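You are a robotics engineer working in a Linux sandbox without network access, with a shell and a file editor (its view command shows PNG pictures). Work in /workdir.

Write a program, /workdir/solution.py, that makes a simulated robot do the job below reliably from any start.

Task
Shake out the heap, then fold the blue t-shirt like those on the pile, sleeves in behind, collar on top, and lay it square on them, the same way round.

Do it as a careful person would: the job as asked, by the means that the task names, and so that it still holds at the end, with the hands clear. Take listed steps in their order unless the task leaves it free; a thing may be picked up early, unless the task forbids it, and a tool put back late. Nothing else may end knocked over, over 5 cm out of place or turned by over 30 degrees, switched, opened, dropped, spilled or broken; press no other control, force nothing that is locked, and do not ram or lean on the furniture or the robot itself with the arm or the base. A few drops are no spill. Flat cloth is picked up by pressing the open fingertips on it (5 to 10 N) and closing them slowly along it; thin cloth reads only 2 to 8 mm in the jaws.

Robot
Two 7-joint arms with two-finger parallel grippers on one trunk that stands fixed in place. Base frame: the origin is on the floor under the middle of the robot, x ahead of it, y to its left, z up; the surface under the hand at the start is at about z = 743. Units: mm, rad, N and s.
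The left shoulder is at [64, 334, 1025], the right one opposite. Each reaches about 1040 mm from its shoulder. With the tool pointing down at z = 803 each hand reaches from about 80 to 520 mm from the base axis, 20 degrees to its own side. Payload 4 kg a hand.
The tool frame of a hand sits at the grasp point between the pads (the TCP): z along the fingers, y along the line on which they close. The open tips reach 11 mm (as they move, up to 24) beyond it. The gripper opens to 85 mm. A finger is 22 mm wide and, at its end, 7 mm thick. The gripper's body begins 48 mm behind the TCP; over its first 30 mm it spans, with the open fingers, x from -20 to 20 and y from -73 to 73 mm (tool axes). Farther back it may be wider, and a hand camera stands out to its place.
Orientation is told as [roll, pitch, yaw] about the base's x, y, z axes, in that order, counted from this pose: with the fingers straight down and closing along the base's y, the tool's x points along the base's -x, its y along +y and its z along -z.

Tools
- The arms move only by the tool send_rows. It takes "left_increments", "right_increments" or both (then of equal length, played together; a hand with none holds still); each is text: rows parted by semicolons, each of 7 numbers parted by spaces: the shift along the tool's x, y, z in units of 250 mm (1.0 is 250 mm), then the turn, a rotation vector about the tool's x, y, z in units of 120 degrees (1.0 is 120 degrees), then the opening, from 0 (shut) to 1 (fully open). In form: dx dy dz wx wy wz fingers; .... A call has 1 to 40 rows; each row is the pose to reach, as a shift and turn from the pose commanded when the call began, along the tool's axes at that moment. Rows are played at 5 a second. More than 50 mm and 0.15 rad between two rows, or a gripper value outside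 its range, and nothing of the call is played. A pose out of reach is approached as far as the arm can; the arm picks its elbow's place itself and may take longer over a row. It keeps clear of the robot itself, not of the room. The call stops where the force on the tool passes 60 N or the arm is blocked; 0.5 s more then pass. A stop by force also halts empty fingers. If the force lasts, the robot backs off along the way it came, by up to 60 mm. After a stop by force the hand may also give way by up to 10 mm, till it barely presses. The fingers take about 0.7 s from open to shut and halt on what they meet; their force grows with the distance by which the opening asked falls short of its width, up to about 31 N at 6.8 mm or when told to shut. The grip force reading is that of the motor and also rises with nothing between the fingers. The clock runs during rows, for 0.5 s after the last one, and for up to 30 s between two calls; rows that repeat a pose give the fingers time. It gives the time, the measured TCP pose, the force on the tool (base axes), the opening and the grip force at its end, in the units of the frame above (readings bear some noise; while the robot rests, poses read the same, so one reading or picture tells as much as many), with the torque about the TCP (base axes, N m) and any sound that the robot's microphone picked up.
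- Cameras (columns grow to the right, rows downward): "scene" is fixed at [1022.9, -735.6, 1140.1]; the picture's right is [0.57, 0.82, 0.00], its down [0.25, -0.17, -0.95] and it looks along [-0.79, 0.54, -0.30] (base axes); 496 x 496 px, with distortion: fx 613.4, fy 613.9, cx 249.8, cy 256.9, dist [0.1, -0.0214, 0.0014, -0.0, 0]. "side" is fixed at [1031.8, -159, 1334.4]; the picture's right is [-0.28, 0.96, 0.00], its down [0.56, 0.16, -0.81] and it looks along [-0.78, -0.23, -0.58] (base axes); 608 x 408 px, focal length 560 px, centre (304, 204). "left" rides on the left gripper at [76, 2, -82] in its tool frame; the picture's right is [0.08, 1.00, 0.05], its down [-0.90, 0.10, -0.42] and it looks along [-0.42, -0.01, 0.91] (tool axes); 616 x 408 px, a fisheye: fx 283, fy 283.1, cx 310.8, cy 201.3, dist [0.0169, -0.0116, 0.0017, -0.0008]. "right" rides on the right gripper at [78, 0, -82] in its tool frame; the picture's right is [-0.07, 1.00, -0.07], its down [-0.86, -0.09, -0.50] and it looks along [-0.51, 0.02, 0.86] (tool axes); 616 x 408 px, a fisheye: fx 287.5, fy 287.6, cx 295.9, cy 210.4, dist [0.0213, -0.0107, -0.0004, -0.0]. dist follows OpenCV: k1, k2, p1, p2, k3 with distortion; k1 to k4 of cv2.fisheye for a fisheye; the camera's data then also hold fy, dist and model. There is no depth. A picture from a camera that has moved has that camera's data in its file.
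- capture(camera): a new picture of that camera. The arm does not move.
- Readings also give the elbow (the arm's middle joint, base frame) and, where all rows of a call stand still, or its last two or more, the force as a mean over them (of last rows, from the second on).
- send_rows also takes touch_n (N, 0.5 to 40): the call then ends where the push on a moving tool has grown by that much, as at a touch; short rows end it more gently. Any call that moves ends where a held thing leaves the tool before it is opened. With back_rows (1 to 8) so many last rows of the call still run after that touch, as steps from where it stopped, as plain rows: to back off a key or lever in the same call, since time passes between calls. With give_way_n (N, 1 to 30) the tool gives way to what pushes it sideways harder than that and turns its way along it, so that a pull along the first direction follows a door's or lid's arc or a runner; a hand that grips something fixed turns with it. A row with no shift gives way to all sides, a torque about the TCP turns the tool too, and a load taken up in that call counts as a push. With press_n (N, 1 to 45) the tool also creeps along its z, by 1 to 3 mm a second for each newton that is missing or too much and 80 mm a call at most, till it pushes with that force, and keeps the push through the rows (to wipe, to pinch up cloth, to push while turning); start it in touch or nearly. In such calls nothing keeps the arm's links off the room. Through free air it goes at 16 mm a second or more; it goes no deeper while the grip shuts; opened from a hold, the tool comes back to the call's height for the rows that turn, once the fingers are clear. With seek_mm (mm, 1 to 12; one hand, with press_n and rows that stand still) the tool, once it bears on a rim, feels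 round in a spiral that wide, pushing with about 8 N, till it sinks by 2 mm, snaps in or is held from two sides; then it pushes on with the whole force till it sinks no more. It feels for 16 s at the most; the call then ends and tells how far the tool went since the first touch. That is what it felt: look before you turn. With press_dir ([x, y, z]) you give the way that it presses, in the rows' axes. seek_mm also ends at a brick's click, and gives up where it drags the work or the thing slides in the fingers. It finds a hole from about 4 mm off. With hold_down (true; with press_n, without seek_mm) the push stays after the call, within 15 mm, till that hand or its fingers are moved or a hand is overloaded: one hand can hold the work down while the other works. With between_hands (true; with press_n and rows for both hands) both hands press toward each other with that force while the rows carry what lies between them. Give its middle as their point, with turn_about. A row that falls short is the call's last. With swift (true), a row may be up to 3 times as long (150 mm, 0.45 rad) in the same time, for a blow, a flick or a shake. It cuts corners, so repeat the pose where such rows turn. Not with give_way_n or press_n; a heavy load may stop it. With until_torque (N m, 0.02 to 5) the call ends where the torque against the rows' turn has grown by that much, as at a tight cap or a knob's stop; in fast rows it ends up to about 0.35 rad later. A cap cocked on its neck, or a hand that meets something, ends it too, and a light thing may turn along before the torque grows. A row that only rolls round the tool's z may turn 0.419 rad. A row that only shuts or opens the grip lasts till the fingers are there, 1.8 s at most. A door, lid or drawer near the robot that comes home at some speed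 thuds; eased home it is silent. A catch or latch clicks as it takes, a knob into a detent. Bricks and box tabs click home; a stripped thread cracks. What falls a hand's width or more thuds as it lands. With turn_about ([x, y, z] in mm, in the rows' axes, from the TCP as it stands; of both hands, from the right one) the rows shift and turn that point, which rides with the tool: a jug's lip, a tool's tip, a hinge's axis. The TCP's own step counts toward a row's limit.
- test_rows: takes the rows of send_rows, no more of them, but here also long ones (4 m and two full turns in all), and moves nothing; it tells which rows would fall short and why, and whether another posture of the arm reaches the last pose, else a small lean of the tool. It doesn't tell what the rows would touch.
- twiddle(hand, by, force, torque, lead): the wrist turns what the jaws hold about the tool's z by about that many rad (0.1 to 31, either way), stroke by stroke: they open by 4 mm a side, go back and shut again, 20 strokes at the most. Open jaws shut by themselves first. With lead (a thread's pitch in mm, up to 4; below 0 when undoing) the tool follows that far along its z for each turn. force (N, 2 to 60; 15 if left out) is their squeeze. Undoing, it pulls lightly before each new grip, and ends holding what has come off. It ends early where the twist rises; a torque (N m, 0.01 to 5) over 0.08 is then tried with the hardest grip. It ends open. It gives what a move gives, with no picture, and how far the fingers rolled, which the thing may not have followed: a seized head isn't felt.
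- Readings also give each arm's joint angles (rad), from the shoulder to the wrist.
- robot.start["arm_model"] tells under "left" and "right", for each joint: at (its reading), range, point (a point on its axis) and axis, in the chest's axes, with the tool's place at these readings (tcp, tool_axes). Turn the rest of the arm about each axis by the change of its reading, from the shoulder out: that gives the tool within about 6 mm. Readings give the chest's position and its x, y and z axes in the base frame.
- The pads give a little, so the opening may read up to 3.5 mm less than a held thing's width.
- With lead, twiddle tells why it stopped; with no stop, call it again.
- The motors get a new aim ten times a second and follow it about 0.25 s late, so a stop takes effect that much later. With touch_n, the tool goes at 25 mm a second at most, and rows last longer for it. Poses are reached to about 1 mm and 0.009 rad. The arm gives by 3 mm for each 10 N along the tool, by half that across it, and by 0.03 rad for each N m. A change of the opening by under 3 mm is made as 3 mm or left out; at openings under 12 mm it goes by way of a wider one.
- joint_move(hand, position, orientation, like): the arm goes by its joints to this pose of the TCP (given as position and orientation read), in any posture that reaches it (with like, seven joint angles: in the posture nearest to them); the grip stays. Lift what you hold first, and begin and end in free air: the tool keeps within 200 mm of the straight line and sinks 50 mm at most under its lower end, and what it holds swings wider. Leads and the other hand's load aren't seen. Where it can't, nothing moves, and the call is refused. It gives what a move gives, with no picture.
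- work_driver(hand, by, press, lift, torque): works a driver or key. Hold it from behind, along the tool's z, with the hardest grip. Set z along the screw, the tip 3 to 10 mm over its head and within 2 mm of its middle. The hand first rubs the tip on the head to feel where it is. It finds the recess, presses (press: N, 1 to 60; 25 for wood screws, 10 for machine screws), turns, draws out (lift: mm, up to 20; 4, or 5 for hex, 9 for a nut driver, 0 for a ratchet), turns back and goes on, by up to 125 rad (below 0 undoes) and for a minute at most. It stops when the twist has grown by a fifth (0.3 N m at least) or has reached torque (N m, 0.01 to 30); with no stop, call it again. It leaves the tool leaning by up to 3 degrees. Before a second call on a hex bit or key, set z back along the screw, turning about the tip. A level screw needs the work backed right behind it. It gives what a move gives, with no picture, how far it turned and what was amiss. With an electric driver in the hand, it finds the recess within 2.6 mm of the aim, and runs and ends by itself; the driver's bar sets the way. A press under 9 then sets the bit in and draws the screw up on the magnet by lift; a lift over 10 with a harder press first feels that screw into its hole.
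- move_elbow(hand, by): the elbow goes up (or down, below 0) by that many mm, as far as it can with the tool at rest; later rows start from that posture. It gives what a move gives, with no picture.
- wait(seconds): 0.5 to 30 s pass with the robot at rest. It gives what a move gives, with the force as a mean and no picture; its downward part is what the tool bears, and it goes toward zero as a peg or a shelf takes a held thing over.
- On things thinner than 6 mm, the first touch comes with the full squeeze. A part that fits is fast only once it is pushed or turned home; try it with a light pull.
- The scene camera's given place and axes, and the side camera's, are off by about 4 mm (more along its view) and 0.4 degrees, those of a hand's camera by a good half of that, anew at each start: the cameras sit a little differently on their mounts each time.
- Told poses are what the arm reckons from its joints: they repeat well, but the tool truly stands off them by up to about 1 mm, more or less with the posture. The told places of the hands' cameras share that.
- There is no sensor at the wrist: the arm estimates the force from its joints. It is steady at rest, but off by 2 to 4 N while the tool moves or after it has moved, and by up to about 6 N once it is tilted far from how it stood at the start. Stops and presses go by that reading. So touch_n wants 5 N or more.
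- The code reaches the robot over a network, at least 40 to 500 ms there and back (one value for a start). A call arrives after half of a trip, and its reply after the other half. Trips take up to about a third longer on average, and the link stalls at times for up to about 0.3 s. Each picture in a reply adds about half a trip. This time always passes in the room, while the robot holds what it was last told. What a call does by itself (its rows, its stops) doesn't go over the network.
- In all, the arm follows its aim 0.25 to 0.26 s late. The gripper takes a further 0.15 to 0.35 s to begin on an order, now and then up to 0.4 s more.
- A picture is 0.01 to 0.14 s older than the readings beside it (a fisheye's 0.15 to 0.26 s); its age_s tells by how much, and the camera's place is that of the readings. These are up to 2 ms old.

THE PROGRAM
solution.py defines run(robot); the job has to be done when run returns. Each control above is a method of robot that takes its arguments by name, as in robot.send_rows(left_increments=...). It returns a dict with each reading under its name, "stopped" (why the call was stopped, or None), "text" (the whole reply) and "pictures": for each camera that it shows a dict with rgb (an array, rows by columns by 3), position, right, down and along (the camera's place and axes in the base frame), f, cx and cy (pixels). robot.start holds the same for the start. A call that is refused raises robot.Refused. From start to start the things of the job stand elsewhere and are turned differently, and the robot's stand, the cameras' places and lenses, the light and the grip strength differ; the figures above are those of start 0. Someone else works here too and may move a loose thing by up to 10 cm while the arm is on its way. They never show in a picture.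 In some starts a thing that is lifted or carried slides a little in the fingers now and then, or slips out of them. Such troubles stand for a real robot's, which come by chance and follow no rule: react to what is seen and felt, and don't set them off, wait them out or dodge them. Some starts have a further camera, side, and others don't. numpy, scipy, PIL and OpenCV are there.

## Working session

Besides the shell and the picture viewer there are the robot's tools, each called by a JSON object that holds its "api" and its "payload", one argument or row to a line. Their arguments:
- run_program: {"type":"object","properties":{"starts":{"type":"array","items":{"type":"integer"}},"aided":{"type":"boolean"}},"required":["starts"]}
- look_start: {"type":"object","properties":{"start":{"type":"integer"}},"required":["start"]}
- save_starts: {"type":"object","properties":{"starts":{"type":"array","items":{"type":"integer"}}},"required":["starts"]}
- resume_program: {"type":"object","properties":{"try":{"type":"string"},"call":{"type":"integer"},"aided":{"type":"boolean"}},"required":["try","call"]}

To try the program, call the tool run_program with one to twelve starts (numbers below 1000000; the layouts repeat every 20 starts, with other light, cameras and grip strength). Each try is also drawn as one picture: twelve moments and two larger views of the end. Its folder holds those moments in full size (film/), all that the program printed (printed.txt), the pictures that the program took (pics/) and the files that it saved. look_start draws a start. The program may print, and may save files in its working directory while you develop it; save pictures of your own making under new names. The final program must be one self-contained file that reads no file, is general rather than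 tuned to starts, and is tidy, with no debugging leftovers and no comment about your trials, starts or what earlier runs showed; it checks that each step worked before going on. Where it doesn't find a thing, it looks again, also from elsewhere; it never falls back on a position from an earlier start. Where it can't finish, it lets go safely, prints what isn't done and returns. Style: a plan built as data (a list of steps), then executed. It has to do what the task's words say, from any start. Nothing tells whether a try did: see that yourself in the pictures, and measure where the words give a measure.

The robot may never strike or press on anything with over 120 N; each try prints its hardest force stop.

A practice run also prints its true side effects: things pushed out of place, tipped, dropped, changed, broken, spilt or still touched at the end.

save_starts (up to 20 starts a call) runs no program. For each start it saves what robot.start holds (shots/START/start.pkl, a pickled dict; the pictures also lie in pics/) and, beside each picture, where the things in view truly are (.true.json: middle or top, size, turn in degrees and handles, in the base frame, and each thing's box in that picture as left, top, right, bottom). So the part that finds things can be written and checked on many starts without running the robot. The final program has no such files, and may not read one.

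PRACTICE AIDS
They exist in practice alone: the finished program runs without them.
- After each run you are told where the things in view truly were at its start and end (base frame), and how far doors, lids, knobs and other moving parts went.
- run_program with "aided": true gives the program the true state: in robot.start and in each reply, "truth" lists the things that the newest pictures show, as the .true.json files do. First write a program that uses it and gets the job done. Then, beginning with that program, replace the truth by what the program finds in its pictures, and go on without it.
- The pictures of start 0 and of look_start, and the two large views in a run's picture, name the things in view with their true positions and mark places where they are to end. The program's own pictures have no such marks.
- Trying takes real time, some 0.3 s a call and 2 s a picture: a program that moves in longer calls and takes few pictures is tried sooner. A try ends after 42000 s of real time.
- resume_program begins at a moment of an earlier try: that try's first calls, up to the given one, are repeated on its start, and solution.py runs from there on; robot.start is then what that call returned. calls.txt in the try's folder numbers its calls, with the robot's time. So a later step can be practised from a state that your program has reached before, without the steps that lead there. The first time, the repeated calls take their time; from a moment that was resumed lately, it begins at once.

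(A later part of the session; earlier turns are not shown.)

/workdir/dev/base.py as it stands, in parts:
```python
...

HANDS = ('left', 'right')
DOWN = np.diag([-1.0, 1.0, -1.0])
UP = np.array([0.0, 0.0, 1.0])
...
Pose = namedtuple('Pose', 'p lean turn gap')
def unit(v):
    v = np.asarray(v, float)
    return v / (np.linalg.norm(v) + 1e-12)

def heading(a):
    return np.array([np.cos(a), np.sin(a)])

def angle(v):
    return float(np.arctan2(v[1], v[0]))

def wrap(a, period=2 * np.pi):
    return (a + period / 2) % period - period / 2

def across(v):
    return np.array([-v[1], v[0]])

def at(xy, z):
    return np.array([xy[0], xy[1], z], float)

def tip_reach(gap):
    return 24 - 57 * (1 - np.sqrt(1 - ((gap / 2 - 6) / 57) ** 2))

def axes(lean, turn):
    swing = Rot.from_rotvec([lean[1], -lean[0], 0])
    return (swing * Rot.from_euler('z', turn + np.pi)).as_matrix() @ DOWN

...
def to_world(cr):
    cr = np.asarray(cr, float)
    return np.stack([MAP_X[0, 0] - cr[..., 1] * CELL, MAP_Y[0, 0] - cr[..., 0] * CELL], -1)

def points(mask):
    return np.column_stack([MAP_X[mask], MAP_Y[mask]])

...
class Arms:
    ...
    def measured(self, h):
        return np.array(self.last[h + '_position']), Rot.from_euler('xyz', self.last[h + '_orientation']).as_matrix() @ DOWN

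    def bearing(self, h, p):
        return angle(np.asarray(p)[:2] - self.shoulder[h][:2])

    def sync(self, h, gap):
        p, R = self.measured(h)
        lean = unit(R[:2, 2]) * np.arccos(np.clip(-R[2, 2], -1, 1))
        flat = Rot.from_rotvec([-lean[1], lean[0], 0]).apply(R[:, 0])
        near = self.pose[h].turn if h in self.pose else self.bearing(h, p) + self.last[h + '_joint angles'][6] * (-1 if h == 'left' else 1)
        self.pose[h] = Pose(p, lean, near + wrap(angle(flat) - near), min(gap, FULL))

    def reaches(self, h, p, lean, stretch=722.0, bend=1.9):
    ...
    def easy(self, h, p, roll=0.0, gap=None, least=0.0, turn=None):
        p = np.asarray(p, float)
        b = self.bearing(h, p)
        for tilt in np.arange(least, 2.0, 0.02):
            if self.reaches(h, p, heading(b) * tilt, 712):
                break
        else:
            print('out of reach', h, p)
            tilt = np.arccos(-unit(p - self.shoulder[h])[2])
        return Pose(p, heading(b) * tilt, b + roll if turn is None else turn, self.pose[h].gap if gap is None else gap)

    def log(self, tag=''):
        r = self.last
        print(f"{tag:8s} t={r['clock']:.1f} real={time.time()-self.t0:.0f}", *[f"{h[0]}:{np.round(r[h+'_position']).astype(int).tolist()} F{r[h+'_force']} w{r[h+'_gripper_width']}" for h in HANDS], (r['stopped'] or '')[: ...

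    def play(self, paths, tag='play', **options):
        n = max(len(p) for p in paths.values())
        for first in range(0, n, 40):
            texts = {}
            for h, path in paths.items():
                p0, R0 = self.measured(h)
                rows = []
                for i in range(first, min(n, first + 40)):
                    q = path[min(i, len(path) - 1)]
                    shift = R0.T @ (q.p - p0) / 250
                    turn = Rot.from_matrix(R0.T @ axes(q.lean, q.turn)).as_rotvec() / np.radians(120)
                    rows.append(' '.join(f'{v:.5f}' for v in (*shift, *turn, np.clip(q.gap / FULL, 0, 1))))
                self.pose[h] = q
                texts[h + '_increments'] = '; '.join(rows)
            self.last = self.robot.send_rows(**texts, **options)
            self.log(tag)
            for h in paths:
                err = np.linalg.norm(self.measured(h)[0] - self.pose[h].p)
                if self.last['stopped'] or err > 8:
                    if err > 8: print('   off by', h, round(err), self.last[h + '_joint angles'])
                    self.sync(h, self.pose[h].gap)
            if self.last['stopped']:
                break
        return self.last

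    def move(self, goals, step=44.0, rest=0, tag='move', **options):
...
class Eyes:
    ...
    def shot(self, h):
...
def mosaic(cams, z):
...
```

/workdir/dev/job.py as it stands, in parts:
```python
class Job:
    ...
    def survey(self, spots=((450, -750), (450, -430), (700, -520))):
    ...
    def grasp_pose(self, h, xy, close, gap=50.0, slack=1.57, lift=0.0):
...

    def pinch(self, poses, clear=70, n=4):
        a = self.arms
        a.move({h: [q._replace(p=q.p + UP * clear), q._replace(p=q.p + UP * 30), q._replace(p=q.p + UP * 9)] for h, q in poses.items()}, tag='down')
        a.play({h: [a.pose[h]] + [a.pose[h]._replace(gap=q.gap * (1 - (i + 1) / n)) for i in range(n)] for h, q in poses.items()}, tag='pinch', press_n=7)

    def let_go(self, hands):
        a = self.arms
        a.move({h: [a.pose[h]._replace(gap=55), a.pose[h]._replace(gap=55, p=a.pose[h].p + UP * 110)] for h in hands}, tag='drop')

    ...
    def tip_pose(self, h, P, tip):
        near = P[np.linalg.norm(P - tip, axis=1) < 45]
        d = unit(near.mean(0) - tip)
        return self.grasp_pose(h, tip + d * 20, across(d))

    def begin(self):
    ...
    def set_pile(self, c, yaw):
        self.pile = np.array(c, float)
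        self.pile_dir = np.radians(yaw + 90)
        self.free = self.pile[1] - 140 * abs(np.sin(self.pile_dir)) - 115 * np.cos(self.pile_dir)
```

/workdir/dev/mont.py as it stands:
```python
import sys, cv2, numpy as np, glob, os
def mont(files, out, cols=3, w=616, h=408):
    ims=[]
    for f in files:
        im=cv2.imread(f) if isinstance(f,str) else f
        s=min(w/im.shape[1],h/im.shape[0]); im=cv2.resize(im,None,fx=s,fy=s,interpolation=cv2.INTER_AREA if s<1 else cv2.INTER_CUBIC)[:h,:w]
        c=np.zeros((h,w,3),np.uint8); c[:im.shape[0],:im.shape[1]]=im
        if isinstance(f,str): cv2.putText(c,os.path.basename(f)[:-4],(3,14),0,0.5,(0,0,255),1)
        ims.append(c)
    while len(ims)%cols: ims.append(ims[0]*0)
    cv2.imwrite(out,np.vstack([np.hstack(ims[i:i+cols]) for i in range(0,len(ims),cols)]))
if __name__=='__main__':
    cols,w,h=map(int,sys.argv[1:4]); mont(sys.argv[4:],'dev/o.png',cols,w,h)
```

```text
stretch  t=144.9 real=1362 l:[560, -337, 1211] F[-0.9, -2.4, -1.3] w3.8 r:[560, -608, 1219] F[0.6, 1.7, 0.0] w3.5 stopped in row 11 (right hand): the force on the tool changed by as much as was asked; the commanded pose now lies on the row's li
   off by right 247 [-0.719, 0.6, -0.726, 0.588, 0.517, 1.81, 0.834]
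width 265.03493796031023
shake    t=146.6 real=1385 l:[562, -331, 1182] F[2.4, -2.4, -4.6] w3.8 r:[559, -596, 1194] F[1.4, 0.8, 0.4] w3.5 
lay2     t=151.0 real=1454 l:[410, -333, 791] F[1.1, -1.5, -0.9] w3.8 r:[405, -597, 780] F[1.9, 1.3, 0.0] w3.1 
drop     t=153.0 real=1478 l:[410, -331, 894] F[0.4, 1.3, -0.7] w54.9 r:[411, -597, 894] F[0.2, -0.4, -0.5] w55.3 
look     t=156.4 real=1480 l:[430, 59, 1069] F[-1.4, 0.0, 0.4] w82.9 r:[411, -710, 1079] F[1.7, -1.2, 0.5] w85.0 
look     t=158.8 real=1483 l:[430, 60, 1069] F[0.7, -0.4, 1.8] w82.9 r:[397, -416, 1078] F[1.4, -0.6, -0.1] w85.0 
look     t=161.3 real=1485 l:[430, 60, 1069] F[-0.9, -0.9, 0.4] w82.9 r:[648, -505, 1078] F[1.8, -1.4, 0.4] w85.0 
truth 5 [[382.0, -306.0, 743.0], [355.0, -597.0, 747.0], [675.0, -721.0, 745.0], [675.0, -344.0, 740.0]] [790.0, -494.0, 741.0] 0.92 763.0 area 139296

start 13: the program ran to its end; ended at 161 s after 62 calls; force stops 0; side effects: none; picture: runs/006_start13/film.png
truly, at the start (base frame, mm): blue t-shirt middle [502.0, -464.0, 770.0], its own corners (two of the hem, then the upper outer ends) [[513.0, -399.0, 744.0], [430.0, -437.0, 744.0], [406.0, -470.0, 743.0], [579.0, -411.0, 743.0]], the middle of its top edge [491.0, -565.0, 744.0], 20% lying open; folded blue t-shirt middle [505.0, -153.0, 781.0], turned -83.0 degrees; folded blue t-shirt middle [515.0, -144.0, 760.0], turned -85.0 degrees; pile board middle [509.0, -150.0, 746.0], turned -84.0 degrees
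truly, at the end (base frame, mm): blue t-shirt middle [489.0, -486.0, 750.0], its own corners (two of the hem, then the upper outer ends) [[402.0, -337.0, 775.0], [416.0, -322.0, 763.0], [725.0, -422.0, 752.0], [429.0, -680.0, 764.0]], the middle of its top edge [596.0, -640.0, 748.0], 71% lying open; folded blue t-shirt middle [505.0, -153.0, 781.0], turned -83.0 degrees; folded blue t-shirt middle [515.0, -144.0, 760.0], turned -85.0 degrees; pile board middle [509.0, -150.0, 746.0], turned -84.0 degrees
 1.491, -0.419]
width 438.99999999999994
shake    t=106.0 real=1058 l:[561, -329, 1188] F[1.8, -1.5, -0.1] w4.4 r:[558, -769, 1195] F[-0.6, 2.6, 1.6] w6.3 
lay2     t=110.8 real=1145 l:[409, -327, 793] F[0.9, -4.3, 1.7] w4.0 r:[407, -764, 783] F[-0.2, 3.4, 0.6] w6.3 
drop     t=112.9 real=1172 l:[410, -329, 895] F[0.0, 1.4, 1.7] w55.2 r:[410, -770, 898] F[0.3, -0.9, -0.4] w54.8 
look     t=116.2 real=1175 l:[430, 60, 1070] F[-0.2, 0.6, 3.2] w85.3 r:[413, -710, 1081] F[0.2, -0.5, -0.3] w85.3 
look     t=119.0 real=1177 l:[430, 60, 1072] F[-0.8, 0.4, 0.6] w85.3 r:[396, -416, 1082] F[-0.1, 0.2, 0.2] w85.3 
look     t=121.8 real=1180 l:[430, 60, 1072] F[0.1, 1.9, 1.2] w85.3 r:[648, -506, 1081] F[1.4, 0.7, 0.1] w85.3 
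truth 4 [[431.0, -310.0, 754.0], [413.0, -366.0, 746.0], [508.0, -653.0, 743.0], [579.0, -597.0, 747.0]] [370.0, -735.0, 769.0] 0.43 786.0 area 58668
pair (3, 0) [ 432. -312.] [ 580. -596.] [True, True]
down     t=126.3 real=1191 l:[424, -324, 774] F[0.9, 2.2, 1.5] w50.4 r:[559, -590, 772] F[-0.2, 0.4, 0.0] w50.0 
pinch    t=135.1 real=1351 l:[422, -327, 767] F[-1.0, 2.4, 6.4] w4.0 r:[563, -592, 768] F[2.1, 0.1, 6.6] w4.8 
lift2    t=138.5 real=1410 l:[560, -327, 1219] F[1.0, 2.4, 1.2] w4.0 r:[559, -616, 1216] F[1.7, -1.3, -0.4] w4.4 
stretch  t=142.6 real=1490 l:[559, -330, 1218] F[4.1, -1.0, 0.6] w4.0 r:[560, -685, 1221] F[0.1, 4.1, -0.3] w4.0 stopped in row 11 (right hand): the force on the tool changed by as much as was asked; the commanded pose now lies on the row's li
   off by right 184 [-0.62, 0.574, -0.03, 0.552, 0.04, 1.684, -0.093]
width 343.89599717517706
shake    t=144.4 real=1525 l:[560, -328, 1199] F[-0.9, 1.6, 2.7] w4.0 r:[560, -674, 1195] F[0.8, 1.3, 0.0] w4.0 
lay2     t=149.2 real=1612 l:[404, -325, 782] F[1.1, -1.2, 2.4] w3.6 r:[408, -672, 784] F[1.0, 2.8, 0.6] w4.0 
   off by left 9 [1.063, 1.229, -0.073, 0.597, 0.068, 1.19, 1.546]
drop     t=151.2 real=1632 l:[405, -324, 892] F[0.0, 2.5, -0.2] w54.8 r:[411, -674, 898] F[1.4, -0.1, -0.1] w55.6 
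look     t=155.2 real=1636 l:[431, 60, 1072] F[1.1, 3.4, 1.2] w85.3 r:[413, -710, 1081] F[-0.8, 0.4, 0.9] w83.6 
look     t=157.9 real=1638 l:[430, 60, 1071] F[2.8, 0.0, 2.3] w85.3 r:[398, -416, 1082] F[1.2, -1.6, 0.0] w83.6 
look     t=160.6 real=1640 l:[431, 60, 1071] F[0.7, 1.8, 0.1] w85.3 r:[648, -505, 1081] F[-0.5, -0.8, 0.6] w83.6 
truth 5 [[402.0, -337.0, 775.0], [416.0, -322.0, 763.0], [725.0, -422.0, 752.0], [429.0, -680.0, 764.0]] [596.0, -640.0, 748.0] 0.71 778.0 area 106236

start 19: the program ran to its end; ended at 157 s after 65 calls; force stops 0; side effects: none; picture: runs/006_start19/film.png
truly, at the start (base frame, mm): blue t-shirt middle [578.0, -384.0, 771.0], its own corners (two of the hem, then the upper outer ends) [[575.0, -320.0, 746.0], [540.0, -353.0, 752.0], [486.0, -371.0, 746.0], [668.0, -361.0, 746.0]], the middle of its top edge [543.0, -485.0, 747.0], 21% lying open; folded blue t-shirt middle [570.0, -21.0, 784.0], turned -88.0 degrees; folded blue t-shirt middle [578.0, -18.0, 763.0], turned -89.0 degrees; pile board middle [573.0, -18.0, 749.0], turned -88.0 degrees
truly, at the end (base frame, mm): blue t-shirt middle [523.0, -337.0, 754.0], its own corners (two of the hem, then the upper outer ends) [[499.0, -200.0, 746.0], [345.0, -159.0, 756.0], [410.0, -493.0, 768.0], [662.0, -384.0, 746.0]], the middle of its top edge [565.0, -518.0, 746.0], 75% lying open; folded blue t-shirt middle [570.0, -21.0, 784.0], turned -88.0 degrees; folded blue t-shirt middle [578.0, -18.0, 763.0], turned -89.0 degrees; pile board middle [573.0, -18.0, 749.0], turned -88.0 degrees
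.7] w4.0 
   off by left 10 [0.771, 0.674, -0.089, 0.529, 0.068, 1.388, 1.438]
lay2     t=109.5 real=1233 l:[407, -187, 784] F[0.9, -3.0, 2.8] w4.8 r:[410, -509, 788] F[-1.4, 3.4, 0.5] w4.0 
drop     t=111.4 real=1266 l:[410, -187, 897] F[1.0, 1.0, 2.8] w54.8 r:[410, -510, 900] F[-1.3, 1.2, 0.9] w54.8 
look     t=114.9 real=1268 l:[430, 60, 1074] F[0.5, 1.6, 1.9] w85.2 r:[414, -710, 1084] F[-0.8, 1.0, 2.1] w85.2 
look     t=117.5 real=1271 l:[430, 60, 1075] F[0.8, 0.6, 2.4] w85.2 r:[396, -416, 1084] F[-1.7, 0.4, 0.9] w85.2 
look     t=120.1 real=1273 l:[430, 60, 1074] F[0.3, 0.4, 1.2] w85.2 r:[648, -505, 1084] F[-1.8, -0.3, 1.5] w85.2 
truth 4 [[423.0, -179.0, 765.0], [391.0, -153.0, 776.0], [666.0, -288.0, 751.0], [405.0, -494.0, 767.0]] [559.0, -514.0, 751.0] 0.55 792.0 area 80436
pair (1, 2) [ 386. -138.] [ 666. -288.] [True, True]
down     t=123.4 real=1282 l:[389, -157, 774] F[-1.3, -0.1, 1.4] w49.6 r:[647, -293, 775] F[-0.7, -1.4, 0.4] w50.0 
pinch    t=132.2 real=1434 l:[391, -159, 770] F[1.0, 0.5, 6.5] w4.8 r:[648, -294, 771] F[-0.5, 0.7, 7.0] w4.0 
lift2    t=135.7 real=1499 l:[564, -188, 1219] F[1.1, 0.4, 0.4] w4.4 r:[559, -463, 1222] F[-2.4, -1.1, 0.1] w4.0 
stretch  t=139.3 real=1561 l:[562, -191, 1219] F[0.4, -1.0, 0.5] w4.4 r:[561, -526, 1224] F[-1.3, 3.2, 1.4] w4.0 stopped in row 9 (right hand): the force on the tool changed by as much as was asked; the commanded pose now lies on the row's lin
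   off by right 202 [-0.475, 0.494, -0.276, 0.656, 0.175, 1.819, -0.468]
width 325.8841253544539
shake    t=141.1 real=1589 l:[559, -185, 1206] F[-0.3, 1.5, 5.8] w4.4 r:[559, -513, 1197] F[-0.7, 2.0, 1.5] w4.0 
   off by left 12 [0.752, 0.674, -0.159, 0.532, 0.126, 1.382, 1.658]
lay2     t=145.7 real=1665 l:[404, -185, 780] F[1.4, -2.0, 1.4] w4.4 r:[409, -513, 787] F[-0.8, 3.3, 2.1] w4.0 
   off by left 11 [0.916, 1.011, -0.131, 1.103, 0.119, 1.054, 1.449]
drop     t=147.6 real=1682 l:[405, -184, 891] F[2.1, -0.8, 0.2] w54.8 r:[412, -514, 900] F[-1.3, -0.2, 0.6] w55.2 
look     t=151.3 real=1686 l:[430, 60, 1074] F[0.4, -1.9, 1.5] w82.8 r:[414, -710, 1085] F[-1.9, 0.6, 1.8] w83.6 
look     t=153.8 real=1688 l:[430, 60, 1074] F[0.6, 0.0, 0.7] w82.8 r:[397, -416, 1084] F[-0.8, 0.4, 1.1] w83.6 
look     t=156.4 real=1690 l:[430, 60, 1075] F[1.8, 0.9, 0.8] w82.8 r:[648, -504, 1084] F[-2.5, -0.6, 0.7] w83.6 
truth 5 [[499.0, -200.0, 746.0], [345.0, -159.0, 756.0], [410.0, -493.0, 768.0], [662.0, -384.0, 746.0]] [565.0, -518.0, 746.0] 0.75 786.0 area 108892
```

```bash
cd /workdir && cat > dev/maps.py <<'E'
import sys, glob, cv2, numpy as np
sys.path.insert(0,'/workdir/dev')
from mont import mont
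from scipy import ndimage
cols=int(sys.argv[1]); sc=float(sys.argv[2]); r=int(sys.argv[3])
ims=[]
for f in sys.argv[4:]:
    im=cv2.imread(f)
    m=(im[...,0].astype(int)>1.7*im[...,2]+10); m[:,:215]=0; m[450:]=0
    lab,n=ndimage.label(m); k=np.argmax(np.bincount(lab.ravel())[1:])+1
    ys,xs=np.nonzero(lab==k); cy,cx=(ys.min()+ys.max())//2,(xs.min()+xs.max())//2
    im=np.pad(im,((r,r),(r,r),(0,0)))[cy:cy+2*r,cx:cx+2*r].copy()
    im=cv2.resize(im,None,fx=sc,fy=sc,interpolation=cv2.INTER_AREA if sc<1 else cv2.INTER_CUBIC)
    cv2.putText(im,f.replace('runs/','').replace('.png','').replace('start',''),(3,12),0,0.4,(0,0,200),1); ims.append(im)
mont(ims,'/workdir/dev/o.png',cols,ims[0].shape[1],ims[0].shape[0])
E
python3 dev/maps.py 6 0.95 145 $(for s in 0 1 2 3 4 5 6 7 8 11 13 19; do ls runs/006_start$s/map0[345].png; done)
```

```text
(no output)
```

View /workdir/dev/o.png

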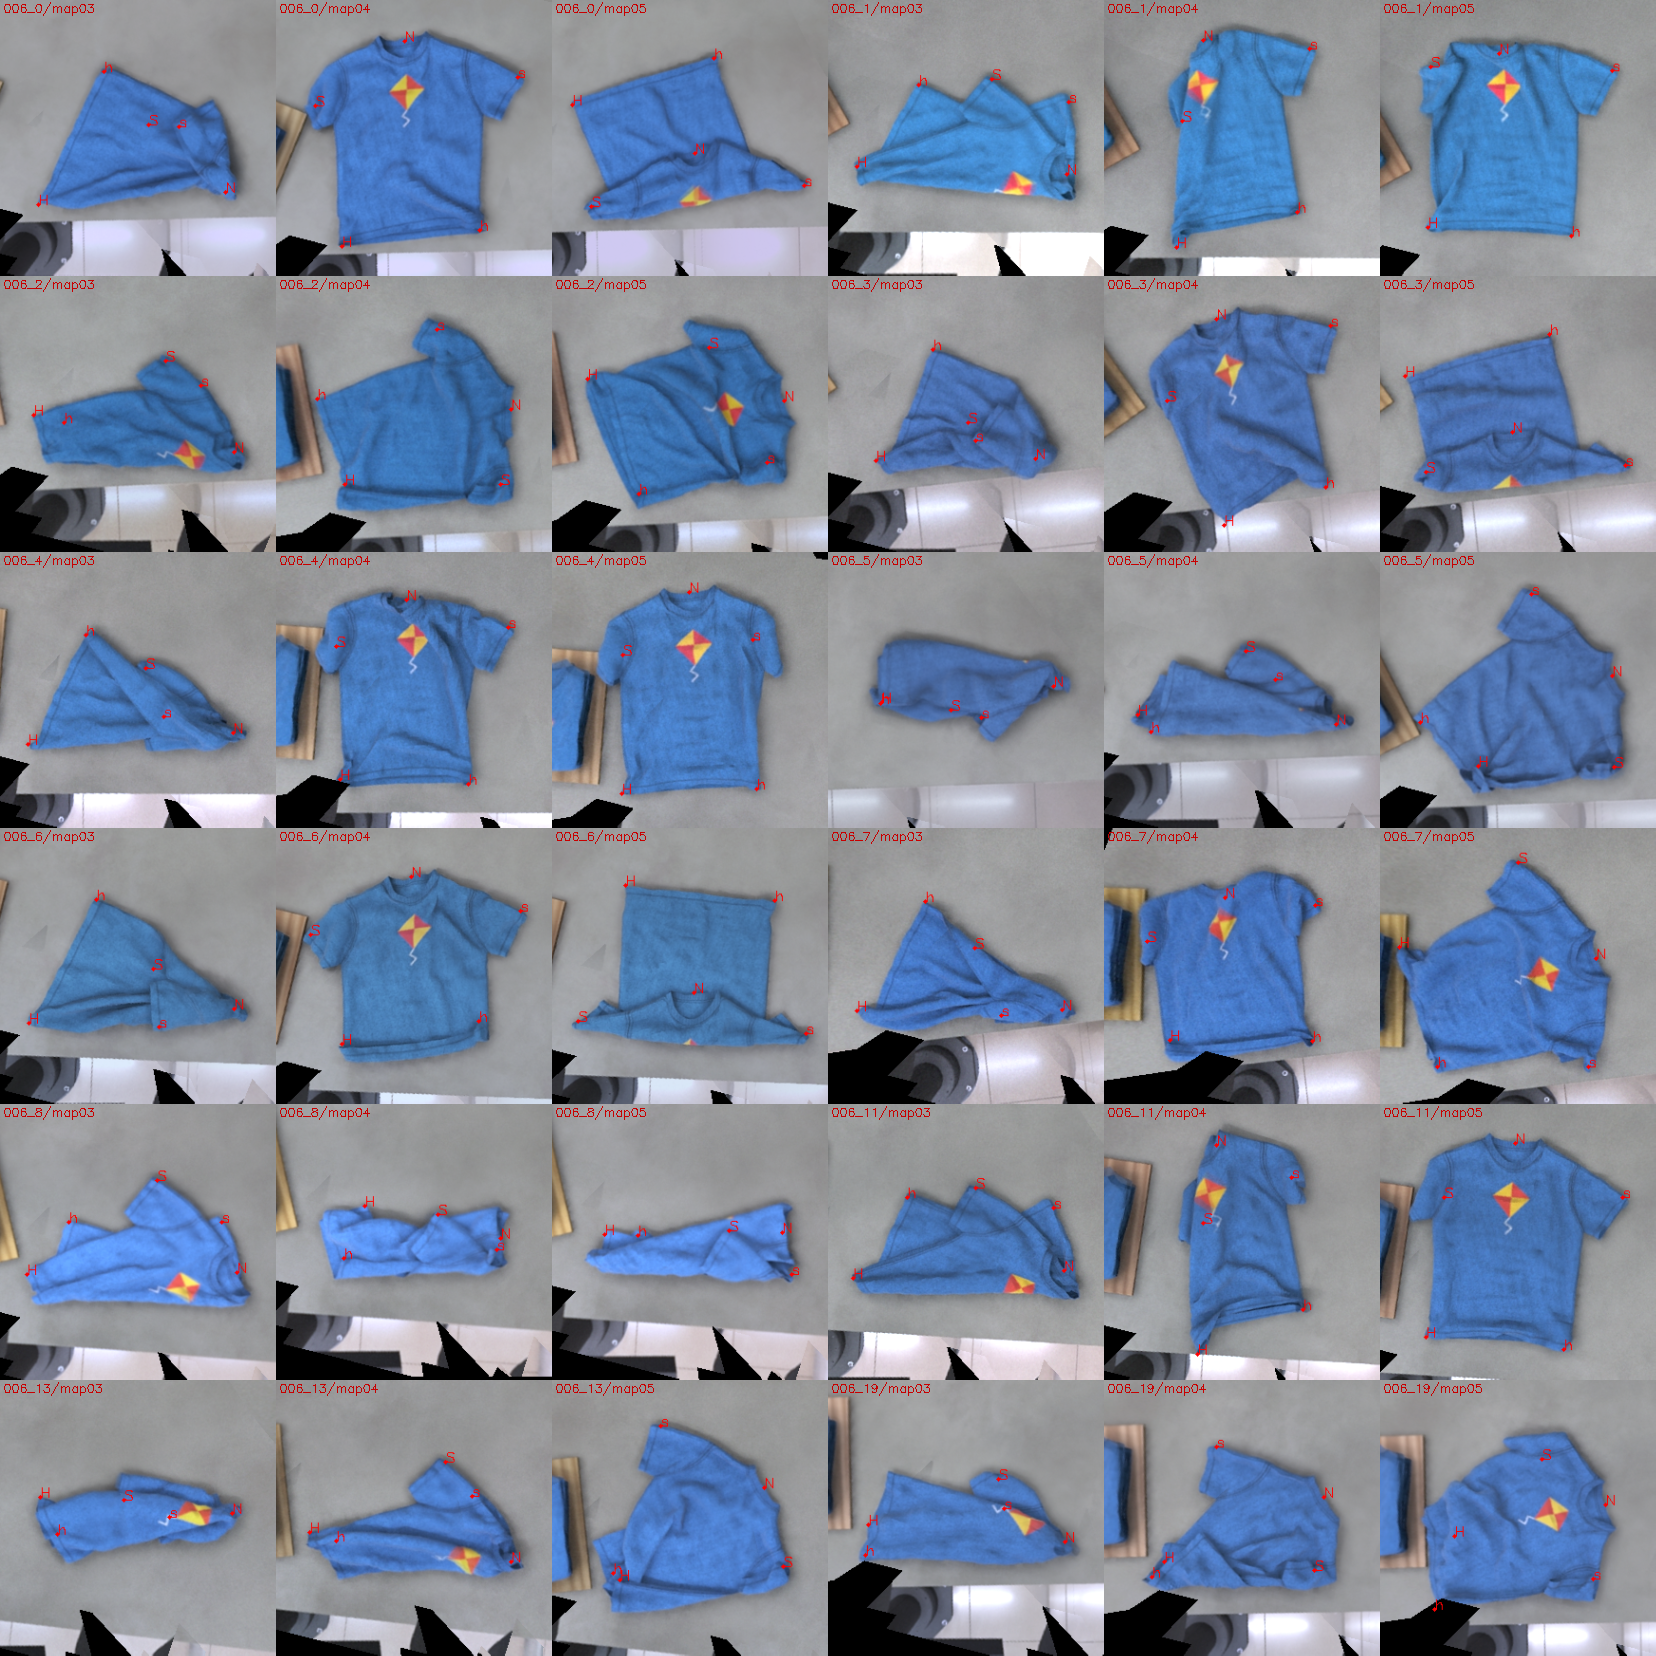

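```bash
cd /workdir && cat > dev/zoom.py <<'E'
import sys, pickle, numpy as np, cv2
sys.path.insert(0,'/workdir/dev')
import base
from mont import mont
def hi(f,cx,cy,r=280,cell=1.0):
    cams,table=pickle.load(open(f,'rb'))[:2]
    base.MAP_X,base.MAP_Y=np.meshgrid(np.arange(cx+r,cx-r,-cell),np.arange(cy+r,cy-r,-cell),indexing='ij')
    col,seen=base.mosaic(cams,table+6)
    return np.clip(col*150,0,255).astype('u1')[...,::-1].copy()
if __name__=='__main__':
    ims=[]
    for f in sys.argv[1:]:
        t=[t for t in pickle.load(open(f,'rb'))[0][-1]['truth'] if t['name']=='blue t-shirt'][0]
        ims.append(hi(f,*t['centre'][:2])); print(f,t['centre'])
    mont(ims,'/workdir/dev/o.png',3,560,560)
E
python3 dev/zoom.py runs/006_start{11/map05,0/map04,1/map03,5/map04,3/map03,8/map03}.pkl
```

```text
runs/006_start11/map05.pkl [590.0, -480.0, 744.0]
runs/006_start0/map04.pkl [574.0, -420.0, 748.0]
runs/006_start1/map03.pkl [463.0, -512.0, 742.0]
runs/006_start5/map04.pkl [437.0, -518.0, 745.0]
runs/006_start3/map03.pkl [442.0, -519.0, 762.0]
runs/006_start8/map03.pkl [454.0, -514.0, 748.0]
```

View /workdir/dev/o.png

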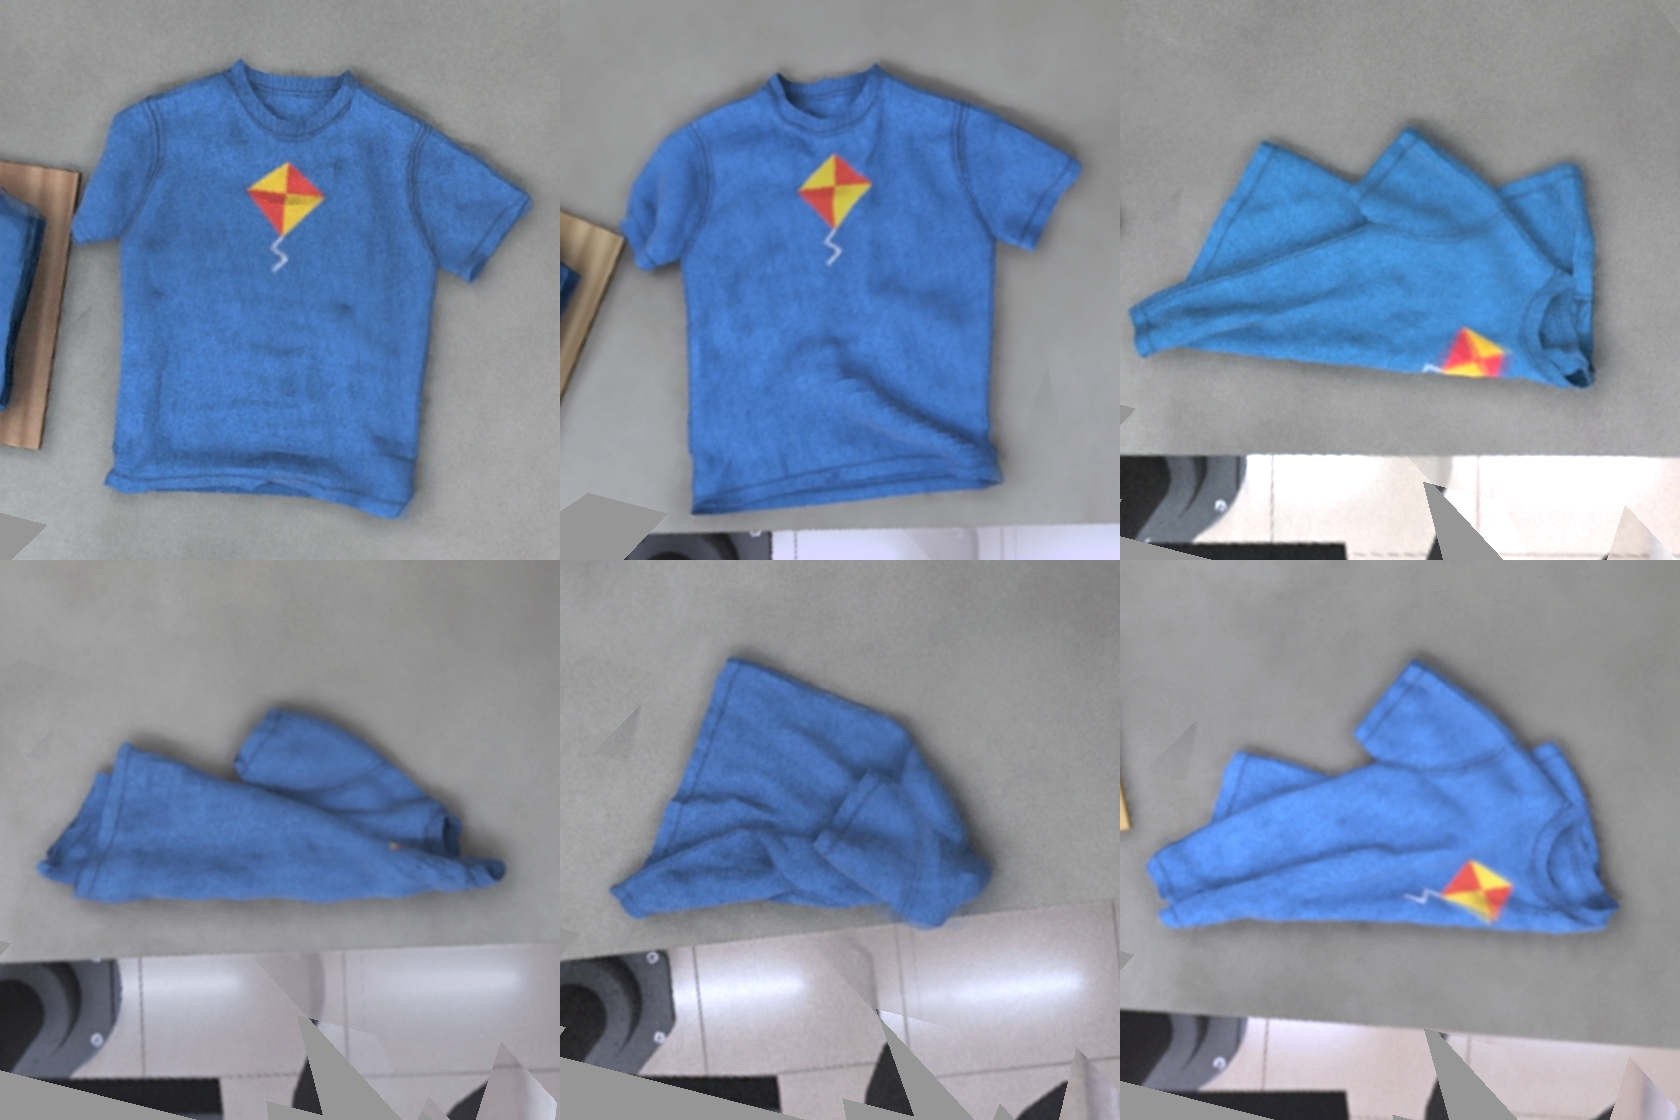

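```bash
cd /workdir && python3 - <<'E'
import re
s=open('dev/base.py').read()
s=s.replace('''HANDS = ('left', 'right')''','''def note(*a):
    with open('log.txt', 'a') as f:
        print(*a, file=f)

HANDS = ('left', 'right')''',1)
s=s.replace("print('out of reach'","note('out of reach'").replace('''        print(f"{tag:8s}''','''        note(f"{tag:8s}''').replace("(r['stopped'] or '')[:130], flush=True)","(r['stopped'] or '')[:300])")
s=s.replace("if err > 8: print(","if err > 8: note(")
s=s.replace('''                p0, R0 = self.measured(h)
''','''                p0, R0 = self.pose[h].p, axes(self.pose[h].lean, self.pose[h].turn)
''')
s=s.replace("if self.last['stopped'] or err > 8:","if self.last['stopped'] or 'press_n' in options or (err > 12 and 'swift' not in options):")
s=s.replace("np.round(r[h+'_position']).astype(int).tolist()}","np.round(r[h+'_position']).astype(int).tolist()} e{np.round(r[h+'_position']-self.pose[h].p,1).tolist()}")
open('dev/base.py','w').write(s)
s=open('dev/job.py').read()
s=s.replace("print(","note(")
a=s.index("    def pinch("); b=s.index("    def let_go")
s=s[:a]+'''    def pinch(self, poses, clear=70, n=5):
        a = self.arms
        a.move({h: [q._replace(p=q.p + UP * clear), q._replace(p=q.p + UP * 35)] for h, q in poses.items()}, rest=2, tag='over')
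        for h in poses:
            a.sync(h, a.pose[h].gap)
        paths = {}
        for h, q in poses.items():
            z = axes(q.lean, q.turn)[:, 2]
            paths[h] = [q._replace(p=q.p + UP * d) for d in (16, 6, 2, 0)]
            for g in list(np.linspace(q.gap, 0, n + 1)[1:]) + [0, 0]:
                paths[h].append(q._replace(gap=g, p=q.p - z * (tip_reach(g) - tip_reach(q.gap))))
        a.play(paths, tag='pinch')

'''+s[b:]
open('dev/job.py','w').write(s)
E
cat > dev/fit.py <<'E'
HALF = np.array([(150, 0), (154, 255), (198, 240), (247, 325), (138, 393), (66, 420), (55, 435), (25, 424)], float)
OUTLINE = np.vstack([HALF, HALF[::-1] * (-1, 1)])


def resample(poly, step):
    ring = np.vstack([poly, poly[:1]])
    s = np.r_[0, np.cumsum(np.linalg.norm(np.diff(ring, axis=0), axis=1))]
    t = np.arange(0, s[-1], step)
    return np.column_stack([np.interp(t, s, ring[:, 0]), np.interp(t, s, ring[:, 1])])


def contour(mask):
    c = max(cv2.findContours(mask.astype('u1'), cv2.RETR_EXTERNAL, cv2.CHAIN_APPROX_NONE)[0], key=len)[:, 0]
    return ndimage.gaussian_filter1d(to_world(c), 1.0, axis=0, mode='wrap')


def fit_flat(mask):
    from scipy.spatial import cKDTree
    edge = contour(mask)
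    tree = cKDTree(edge)
    model = resample(OUTLINE, 10)
    weight = np.where(abs(model[:, 0]) > 156, 0.2, 1.0)
    X = np.column_stack([model, np.ones(len(model))])
    best = None
    for a in np.arange(0, 6.28, 0.5):
        ax = heading(a)
        A = np.vstack([-across(ax), ax, points(mask).mean(0) - 225 * ax])
        for it in range(40):
            d, i = tree.query(X @ A)
            w = weight / (1 + (d / max(5, 40 - 2 * it)) ** 2)
            if it < 25:
                mm, me = w @ model / w.sum(), w @ edge[i] / w.sum()
                M = (model - mm).T @ ((edge[i] - me) * w[:, None])
                u = heading(np.arctan2(M[0, 1] - M[1, 0], M[0, 0] + M[1, 1]))
                R = np.vstack([u, across(u)])
                A = np.vstack([R, me - mm @ R])
            else:
                A = np.linalg.lstsq(X * w[:, None] ** .5, edge[i] * w[:, None] ** .5, rcond=None)[0]
        cost = weight @ np.minimum(d, 30) / weight.sum()
        if best is None or cost < best[0]:
            best = cost, A
    return best
E
cat > dev/fold.py <<'E'
def place(A, u, v):
    return np.array([u, v, 1.0]) @ A


def fold_over(j, p, target, close, gap=36, roll_in=0.6):
    a = j.arms; h = 'right'
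    q = j.grasp_pose(h, p, close, gap, slack=0.5)
    j.pinch({h: q})
    j.eyes.shot(h)
    q = a.pose[h]
    d = unit(target - p); r = np.linalg.norm(target - p) / 2
    dturn = -2 * wrap(q.turn + np.pi / 2 - angle(d), np.pi)
    path = []
    n = max(5, int(r / 16))
    for t in np.arange(1, n + 1) / n:
        xy = p + d * r * (1 - np.cos(np.pi * t))
        z = j.table + 0.65 * r * np.sin(np.pi * t) + t * 16
        lean = q.lean - d * roll_in * t
        turn = q.turn + dturn * t
        while True:
            pos = at(xy, z) - axes(lean, turn)[:, 2] * 24
            if a.reaches(h, pos, lean) or np.linalg.norm(lean) > 1.1: break
            lean = lean + heading(a.bearing(h, pos)) * 0.02
        path.append(Pose(pos, lean, turn, 0))
    a.move({h: path}, tag='fold')
    j.eyes.shot(h); j.eyes.shot('side')
    q = a.pose[h]._replace(gap=30)
    a.move({h: [q, q._replace(p=q.p + at(d * 30, 8)), q._replace(p=q.p + at(d * 40, 80))]}, tag='off')


def lay_away(j, qs):
    a = j.arms
    j.pinch(qs)
    d = a.pose['left'].p[:2] - a.pose['right'].p[:2]
    width = np.linalg.norm(d)
    turns = {h: a.pose[h].turn + wrap(np.pi / 2 - angle(d)) for h in HANDS}
    def both(x, z, w):
        yl = j.free - 70
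        return {h: a.easy(h, [x, y, j.table + z], turn=turns[h]) for h, y in zip(HANDS, (yl, yl - w))}
    way = [both(470, 250, width), both(420, 490, width), both(290, 470, width)]
    a.move({h: [w[h] for w in way] for h in HANDS}, tag='lift2')
    j.eyes.shot('scene'); j.eyes.shot('side')
    way = [both(520, 220, width), both(730, 45, width)]
    a.move({h: [w[h] for w in way] for h in HANDS}, tag='lay2')
    j.let_go(HANDS)


def side_folds(j, A):
    for side in (1, -1):
        lat = unit(A[0]) * side
        sl = unit(place(A, side * 247, 325) - place(A, side * 138, 393))
        P = points(j.mask)
        c = place(A, side * 236, 305)
        near = P[(abs((P - c) @ across(sl)) < 10) & (np.linalg.norm(P - c, axis=1) < 90)]
        e = near[np.argmax(near @ sl)]
        p = e - sl * 6
        u = (p - place(A, 0, 300)) @ lat
        fold_over(j, p, p - lat * 2 * (u - 92), sl, gap=40)
        P = points(j.survey())
        c = place(A, side * 150, 0)
        near = P[np.linalg.norm(P - c, axis=1) < 70]
        e = near[np.argmax(near @ (lat - unit(A[1])))]
        p = e + unit(A[1]) * 18 - lat * 4
        fold_over(j, p, place(A, side * 40, 18), lat)
        j.mask = j.survey()
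E
cat > dev/e4.py <<'E'
def run(robot):
    j = Job(robot); a = j.arms
    j.table = 739.0; j.set_pile([573, -148], -98)
    m = j.survey(); P = points(m)
    t = j.eyes.truth
    C = np.array(t['own_corners'])[:, :2]
    lay_away(j, {'left': j.tip_pose('left', P, C[0]), 'right': j.tip_pose('right', P, C[1])})
    j.mask = j.survey()
    cost, A = fit_flat(j.mask); note('fit', cost, A.round(2).tolist())
E
cat dev/base.py dev/job.py dev/fit.py dev/fold.py dev/e4.py > solution.py; rm -f /tmp/fk/log.txt; python3 dev/fake.py; tail -n 3 /tmp/fk/log.txt | cut -c1-200; grep table runs/006_start*/printed.txt
```

```text
look     t=38.1 real=0 l:[430, 60, 1069] e[-0.0, -0.0, 0.0] F[0.0, 0.0, 0.0] w85.0 r:[647, -504, 1079] e[-0.0, -0.0, 0.0] F[0.0, 0.0, 0.0] w85.0 
truth 2 [[632.0, -416.0, 744.0], [644.0, -325.0, 744.0], [629.0, -288.0, 744.0], [587.0, -466.0, 744.0]] [503.0, -310.0, 744.0] 0.2 816.0 area 31648
fit 10.659822534651177 [[0.3, 0.65], [-0.4, 0.15], [657.42, -392.51]]
runs/006_start0/printed.txt:table 741.8 [743.0, 751.0]
runs/006_start1/printed.txt:table 735.3 [735.0, 743.0]
runs/006_start11/printed.txt:table 738.8 [739.0, 747.0]
runs/006_start13/printed.txt:table 741.6 [742.0, 750.0]
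runs/006_start19/printed.txt:table 744.6 [745.0, 753.0]
runs/006_start2/printed.txt:table 733.2 [733.0, 741.0]
runs/006_start3/printed.txt:table 747.5 [747.0, 755.0]
runs/006_start4/printed.txt:table 730.6 [731.0, 739.0]
runs/006_start5/printed.txt:table 732.2 [732.0, 740.0]
runs/006_start6/printed.txt:table 737.0 [737.0, 745.0]
runs/006_start7/printed.txt:table 736.2 [737.0, 745.0]
runs/006_start8/printed.txt:table 740.6 [741.0, 749.0]
```

```bash
cd /workdir && cat >> dev/job.py <<'E'

    def resume(self):
        T = {t['name']: t for t in self.eyes.shot('left')['truth']}
        self.set_pile(T['pile board']['centre'][:2], T['pile board']['yaw'])
        self.table = T['pile board']['foot_top_z'][0] - 0.2
E
sed -i 's/j.table = 739.0; j.set_pile(\[573, -148\], -98)/j.resume()/' dev/e4.py && cat dev/base.py dev/job.py dev/fit.py dev/fold.py dev/e4.py > solution.py; python3 dev/fake.py
```

```text
(no output)
```

{"api": "resume_program", "payload": {
  "try": "006_start11",
  "call": 65,
  "aided": true
}}

```text
start 11: the program ran to its end; ended at 205 s after 20 calls; force stops 0; side effects: none; picture: runs/007_start11/film.png
truly, at the start (base frame, mm): blue t-shirt middle [538.0, -435.0, 767.0], its own corners (two of the hem, then the upper outer ends) [[473.0, -428.0, 741.0], [516.0, -509.0, 741.0], [550.0, -530.0, 740.0], [481.0, -361.0, 740.0]], the middle of its top edge [640.0, -439.0, 741.0], 20% lying open; folded blue t-shirt middle [568.0, -150.0, 778.0], turned -97.0 degrees; folded blue t-shirt middle [576.0, -153.0, 757.0], turned -99.0 degrees; pile board middle [573.0, -148.0, 743.0], turned -98.0 degrees
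truly, at the end (base frame, mm): blue t-shirt middle [580.0, -481.0, 745.0], its own corners (two of the hem, then the upper outer ends) [[737.0, -349.0, 751.0], [719.0, -623.0, 769.0], [458.0, -700.0, 745.0], [473.0, -361.0, 755.0]], the middle of its top edge [383.0, -457.0, 749.0], 82% lying open; folded blue t-shirt middle [568.0, -150.0, 778.0], turned -97.0 degrees; folded blue t-shirt middle [576.0, -153.0, 757.0], turned -99.0 degrees; pile board middle [573.0, -148.0, 743.0], turned -98.0 degrees
```

{"api": "resume_program", "payload": {
  "try": "006_start0",
  "call": 50,
  "aided": true
}}

```text
start 0: the program ran to its end; ended at 174 s after 20 calls; force stops 0; side effects: none; picture: runs/008_start0/film.png
truly, at the start (base frame, mm): blue t-shirt middle [583.0, -373.0, 770.0], its own corners (two of the hem, then the upper outer ends) [[632.0, -416.0, 744.0], [644.0, -325.0, 744.0], [629.0, -288.0, 744.0], [587.0, -466.0, 744.0]], the middle of its top edge [503.0, -310.0, 744.0], 20% lying open; folded blue t-shirt middle [521.0, -49.0, 782.0], turned -111.0 degrees; folded blue t-shirt middle [527.0, -47.0, 761.0], turned -113.0 degrees; pile board middle [525.0, -48.0, 747.0], turned -112.0 degrees
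truly, at the end (base frame, mm): blue t-shirt middle [589.0, -417.0, 750.0], its own corners (two of the hem, then the upper outer ends) [[735.0, -266.0, 774.0], [721.0, -543.0, 803.0], [467.0, -536.0, 770.0], [501.0, -195.0, 756.0]], the middle of its top edge [396.0, -418.0, 753.0], 78% lying open; folded blue t-shirt middle [521.0, -49.0, 782.0], turned -111.0 degrees; folded blue t-shirt middle [527.0, -47.0, 761.0], turned -113.0 degrees; pile board middle [525.0, -48.0, 747.0], turned -112.0 degrees
```

```bash
cd /workdir; ls runs | tail -3
```

```text
006_start8
007_start11
008_start0
```

```bash
cd /workdir; ls -l --time-style=full-iso runs/00[78]*/film.png; sed -n 4,11p runs/007_start11/log.txt | cut -c1-200; python3 - <<'E'
import sys; sys.path.insert(0,'dev')
from zoom import *
import glob
mont([hi('runs/007_start11/map02.pkl',560,-480),hi('runs/008_start0/map02.pkl',560,-420),sorted(glob.glob('runs/007_start11/pics/*side.png'))[-1],sorted(glob.glob('runs/008_start0/pics/*scene.png'))[-1]],'dev/o.png',4,440,440)
E
```

```text
-rw-r--r-- 1 agent agent 1114433 1970-01-01 00:00:00.000000000 +0000 runs/007_start11/film.png
-rw-r--r-- 1 agent agent 1170083 1970-01-01 00:00:00.000000000 +0000 runs/008_start0/film.png
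truth 1 [[382.0, -306.0, 743.0], [355.0, -597.0, 747.0], [675.0, -721.0, 745.0], [675.0, -344.0, 740.0]] [790.0, -494.0, 741.0] 0.92 763.0 area 138952
over     t=174.9 real=11 l:[391, -320, 794] e[-2.0, 1.2, -1.3] F[-0.4, -0.1, 0.1] w50.8 r:[372, -585, 794] e[-0.8, 2.6, -0.6] F[2.2, -1.2, 0.2] w50.4 
pinch    t=184.0 real=79 l:[393, -322, 764] e[0.2, -0.8, 1.2] F[0.0, -0.7, 3.2] w3.8 r:[373, -587, 765] e[0.7, 0.4, 2.8] F[0.1, 0.0, 7.4] w3.5 
lift2    t=187.6 real=107 l:[289, -350, 1208] e[-1.3, 1.5, -0.3] F[-0.8, -1.3, -2.5] w3.8 r:[290, -619, 1210] e[0.0, -0.8, 1.0] F[0.6, -1.9, 0.4] w3.5 
lay2     t=192.7 real=147 l:[730, -352, 785] e[0.2, -0.3, 1.3] F[0.3, -1.7, 0.3] w3.8 r:[730, -619, 784] e[0.5, -0.7, 0.2] F[0.6, -1.2, 0.1] w3.5 
drop     t=195.7 real=159 l:[730, -351, 893] e[0.3, 0.1, -0.6] F[-1.8, 0.2, 0.1] w54.9 r:[731, -620, 894] e[0.6, -1.8, 0.0] F[0.8, 0.3, 2.6] w55.3 
look     t=200.2 real=161 l:[430, 60, 1068] e[0.0, 0.0, -0.4] F[-0.2, 1.4, 0.9] w85.0 r:[413, -711, 1078] e[0.3, -1.0, -0.4] F[2.4, -1.6, 0.4] w82.9 
look     t=202.6 real=164 l:[430, 60, 1068] e[-0.3, 0.4, -0.9] F[0.3, -1.1, 0.3] w85.0 r:[397, -417, 1079] e[0.5, -0.6, 0.6] F[1.4, -1.1, 1.1] w82.9 
```

View /workdir/dev/o.png

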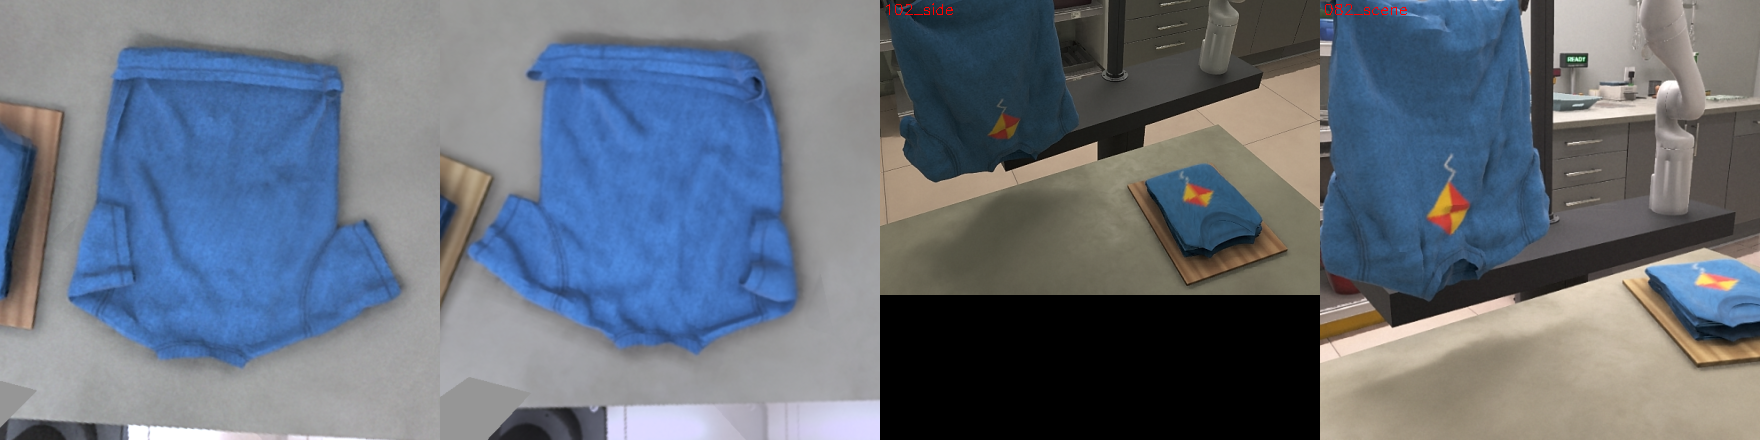

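```bash
cd /workdir && cat > dev/e5.py <<'E'
def run(robot):
    j = Job(robot); a = j.arms
    j.begin()
    h = 'right'
    a.move({h: a.easy(h, [480, -720, 850], gap=40)})
    q = a.pose[h]
    for name, shift, rot in (('none', 0, 0), ('.3', .3, 0), ('.6', .6, 0), ('1.1', 1.1, 0), ('2.2', 2.2, 0), ('r.006', 0, .006), ('r.012', 0, .012), ('r.025', 0, .025)):
        a.move({h: q}, tag='open')
        t = a.last['clock']
        a.play({h: [q._replace(gap=g, p=q.p + [shift * (i + 1), 0, 0], turn=q.turn + rot * (i + 1)) for i, g in enumerate((32, 24, 16, 8, 0))]})
        print(name, round(a.last['clock'] - t, 1), a.last['right_gripper_width'])
    for sep in (220, 180, 160, 140, 120):
        for tl, tr in ((np.pi / 2, -np.pi / 2), (0, 0)):
            a.move({'left': a.easy('left', [600, -50 + sep / 2, 950], turn=tl, gap=40), 'right': a.easy('right', [600, -50 - sep / 2, 950], turn=tr, gap=40)}, rest=1)
            print(sep, tl, a.last['left_position'], a.last['right_position'], (a.last['stopped'] or '')[:200])
E
cat dev/base.py dev/job.py dev/e5.py > solution.py; tail -n 3 runs/007_start11/calls.txt; head -n 2 runs/007_start11/calls.txt
```

```text
83 202.8 s capture
84 205.2 s send_rows
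85 205.3 s capture
1 4.4 s send_rows
2 7.3 s send_rows
```

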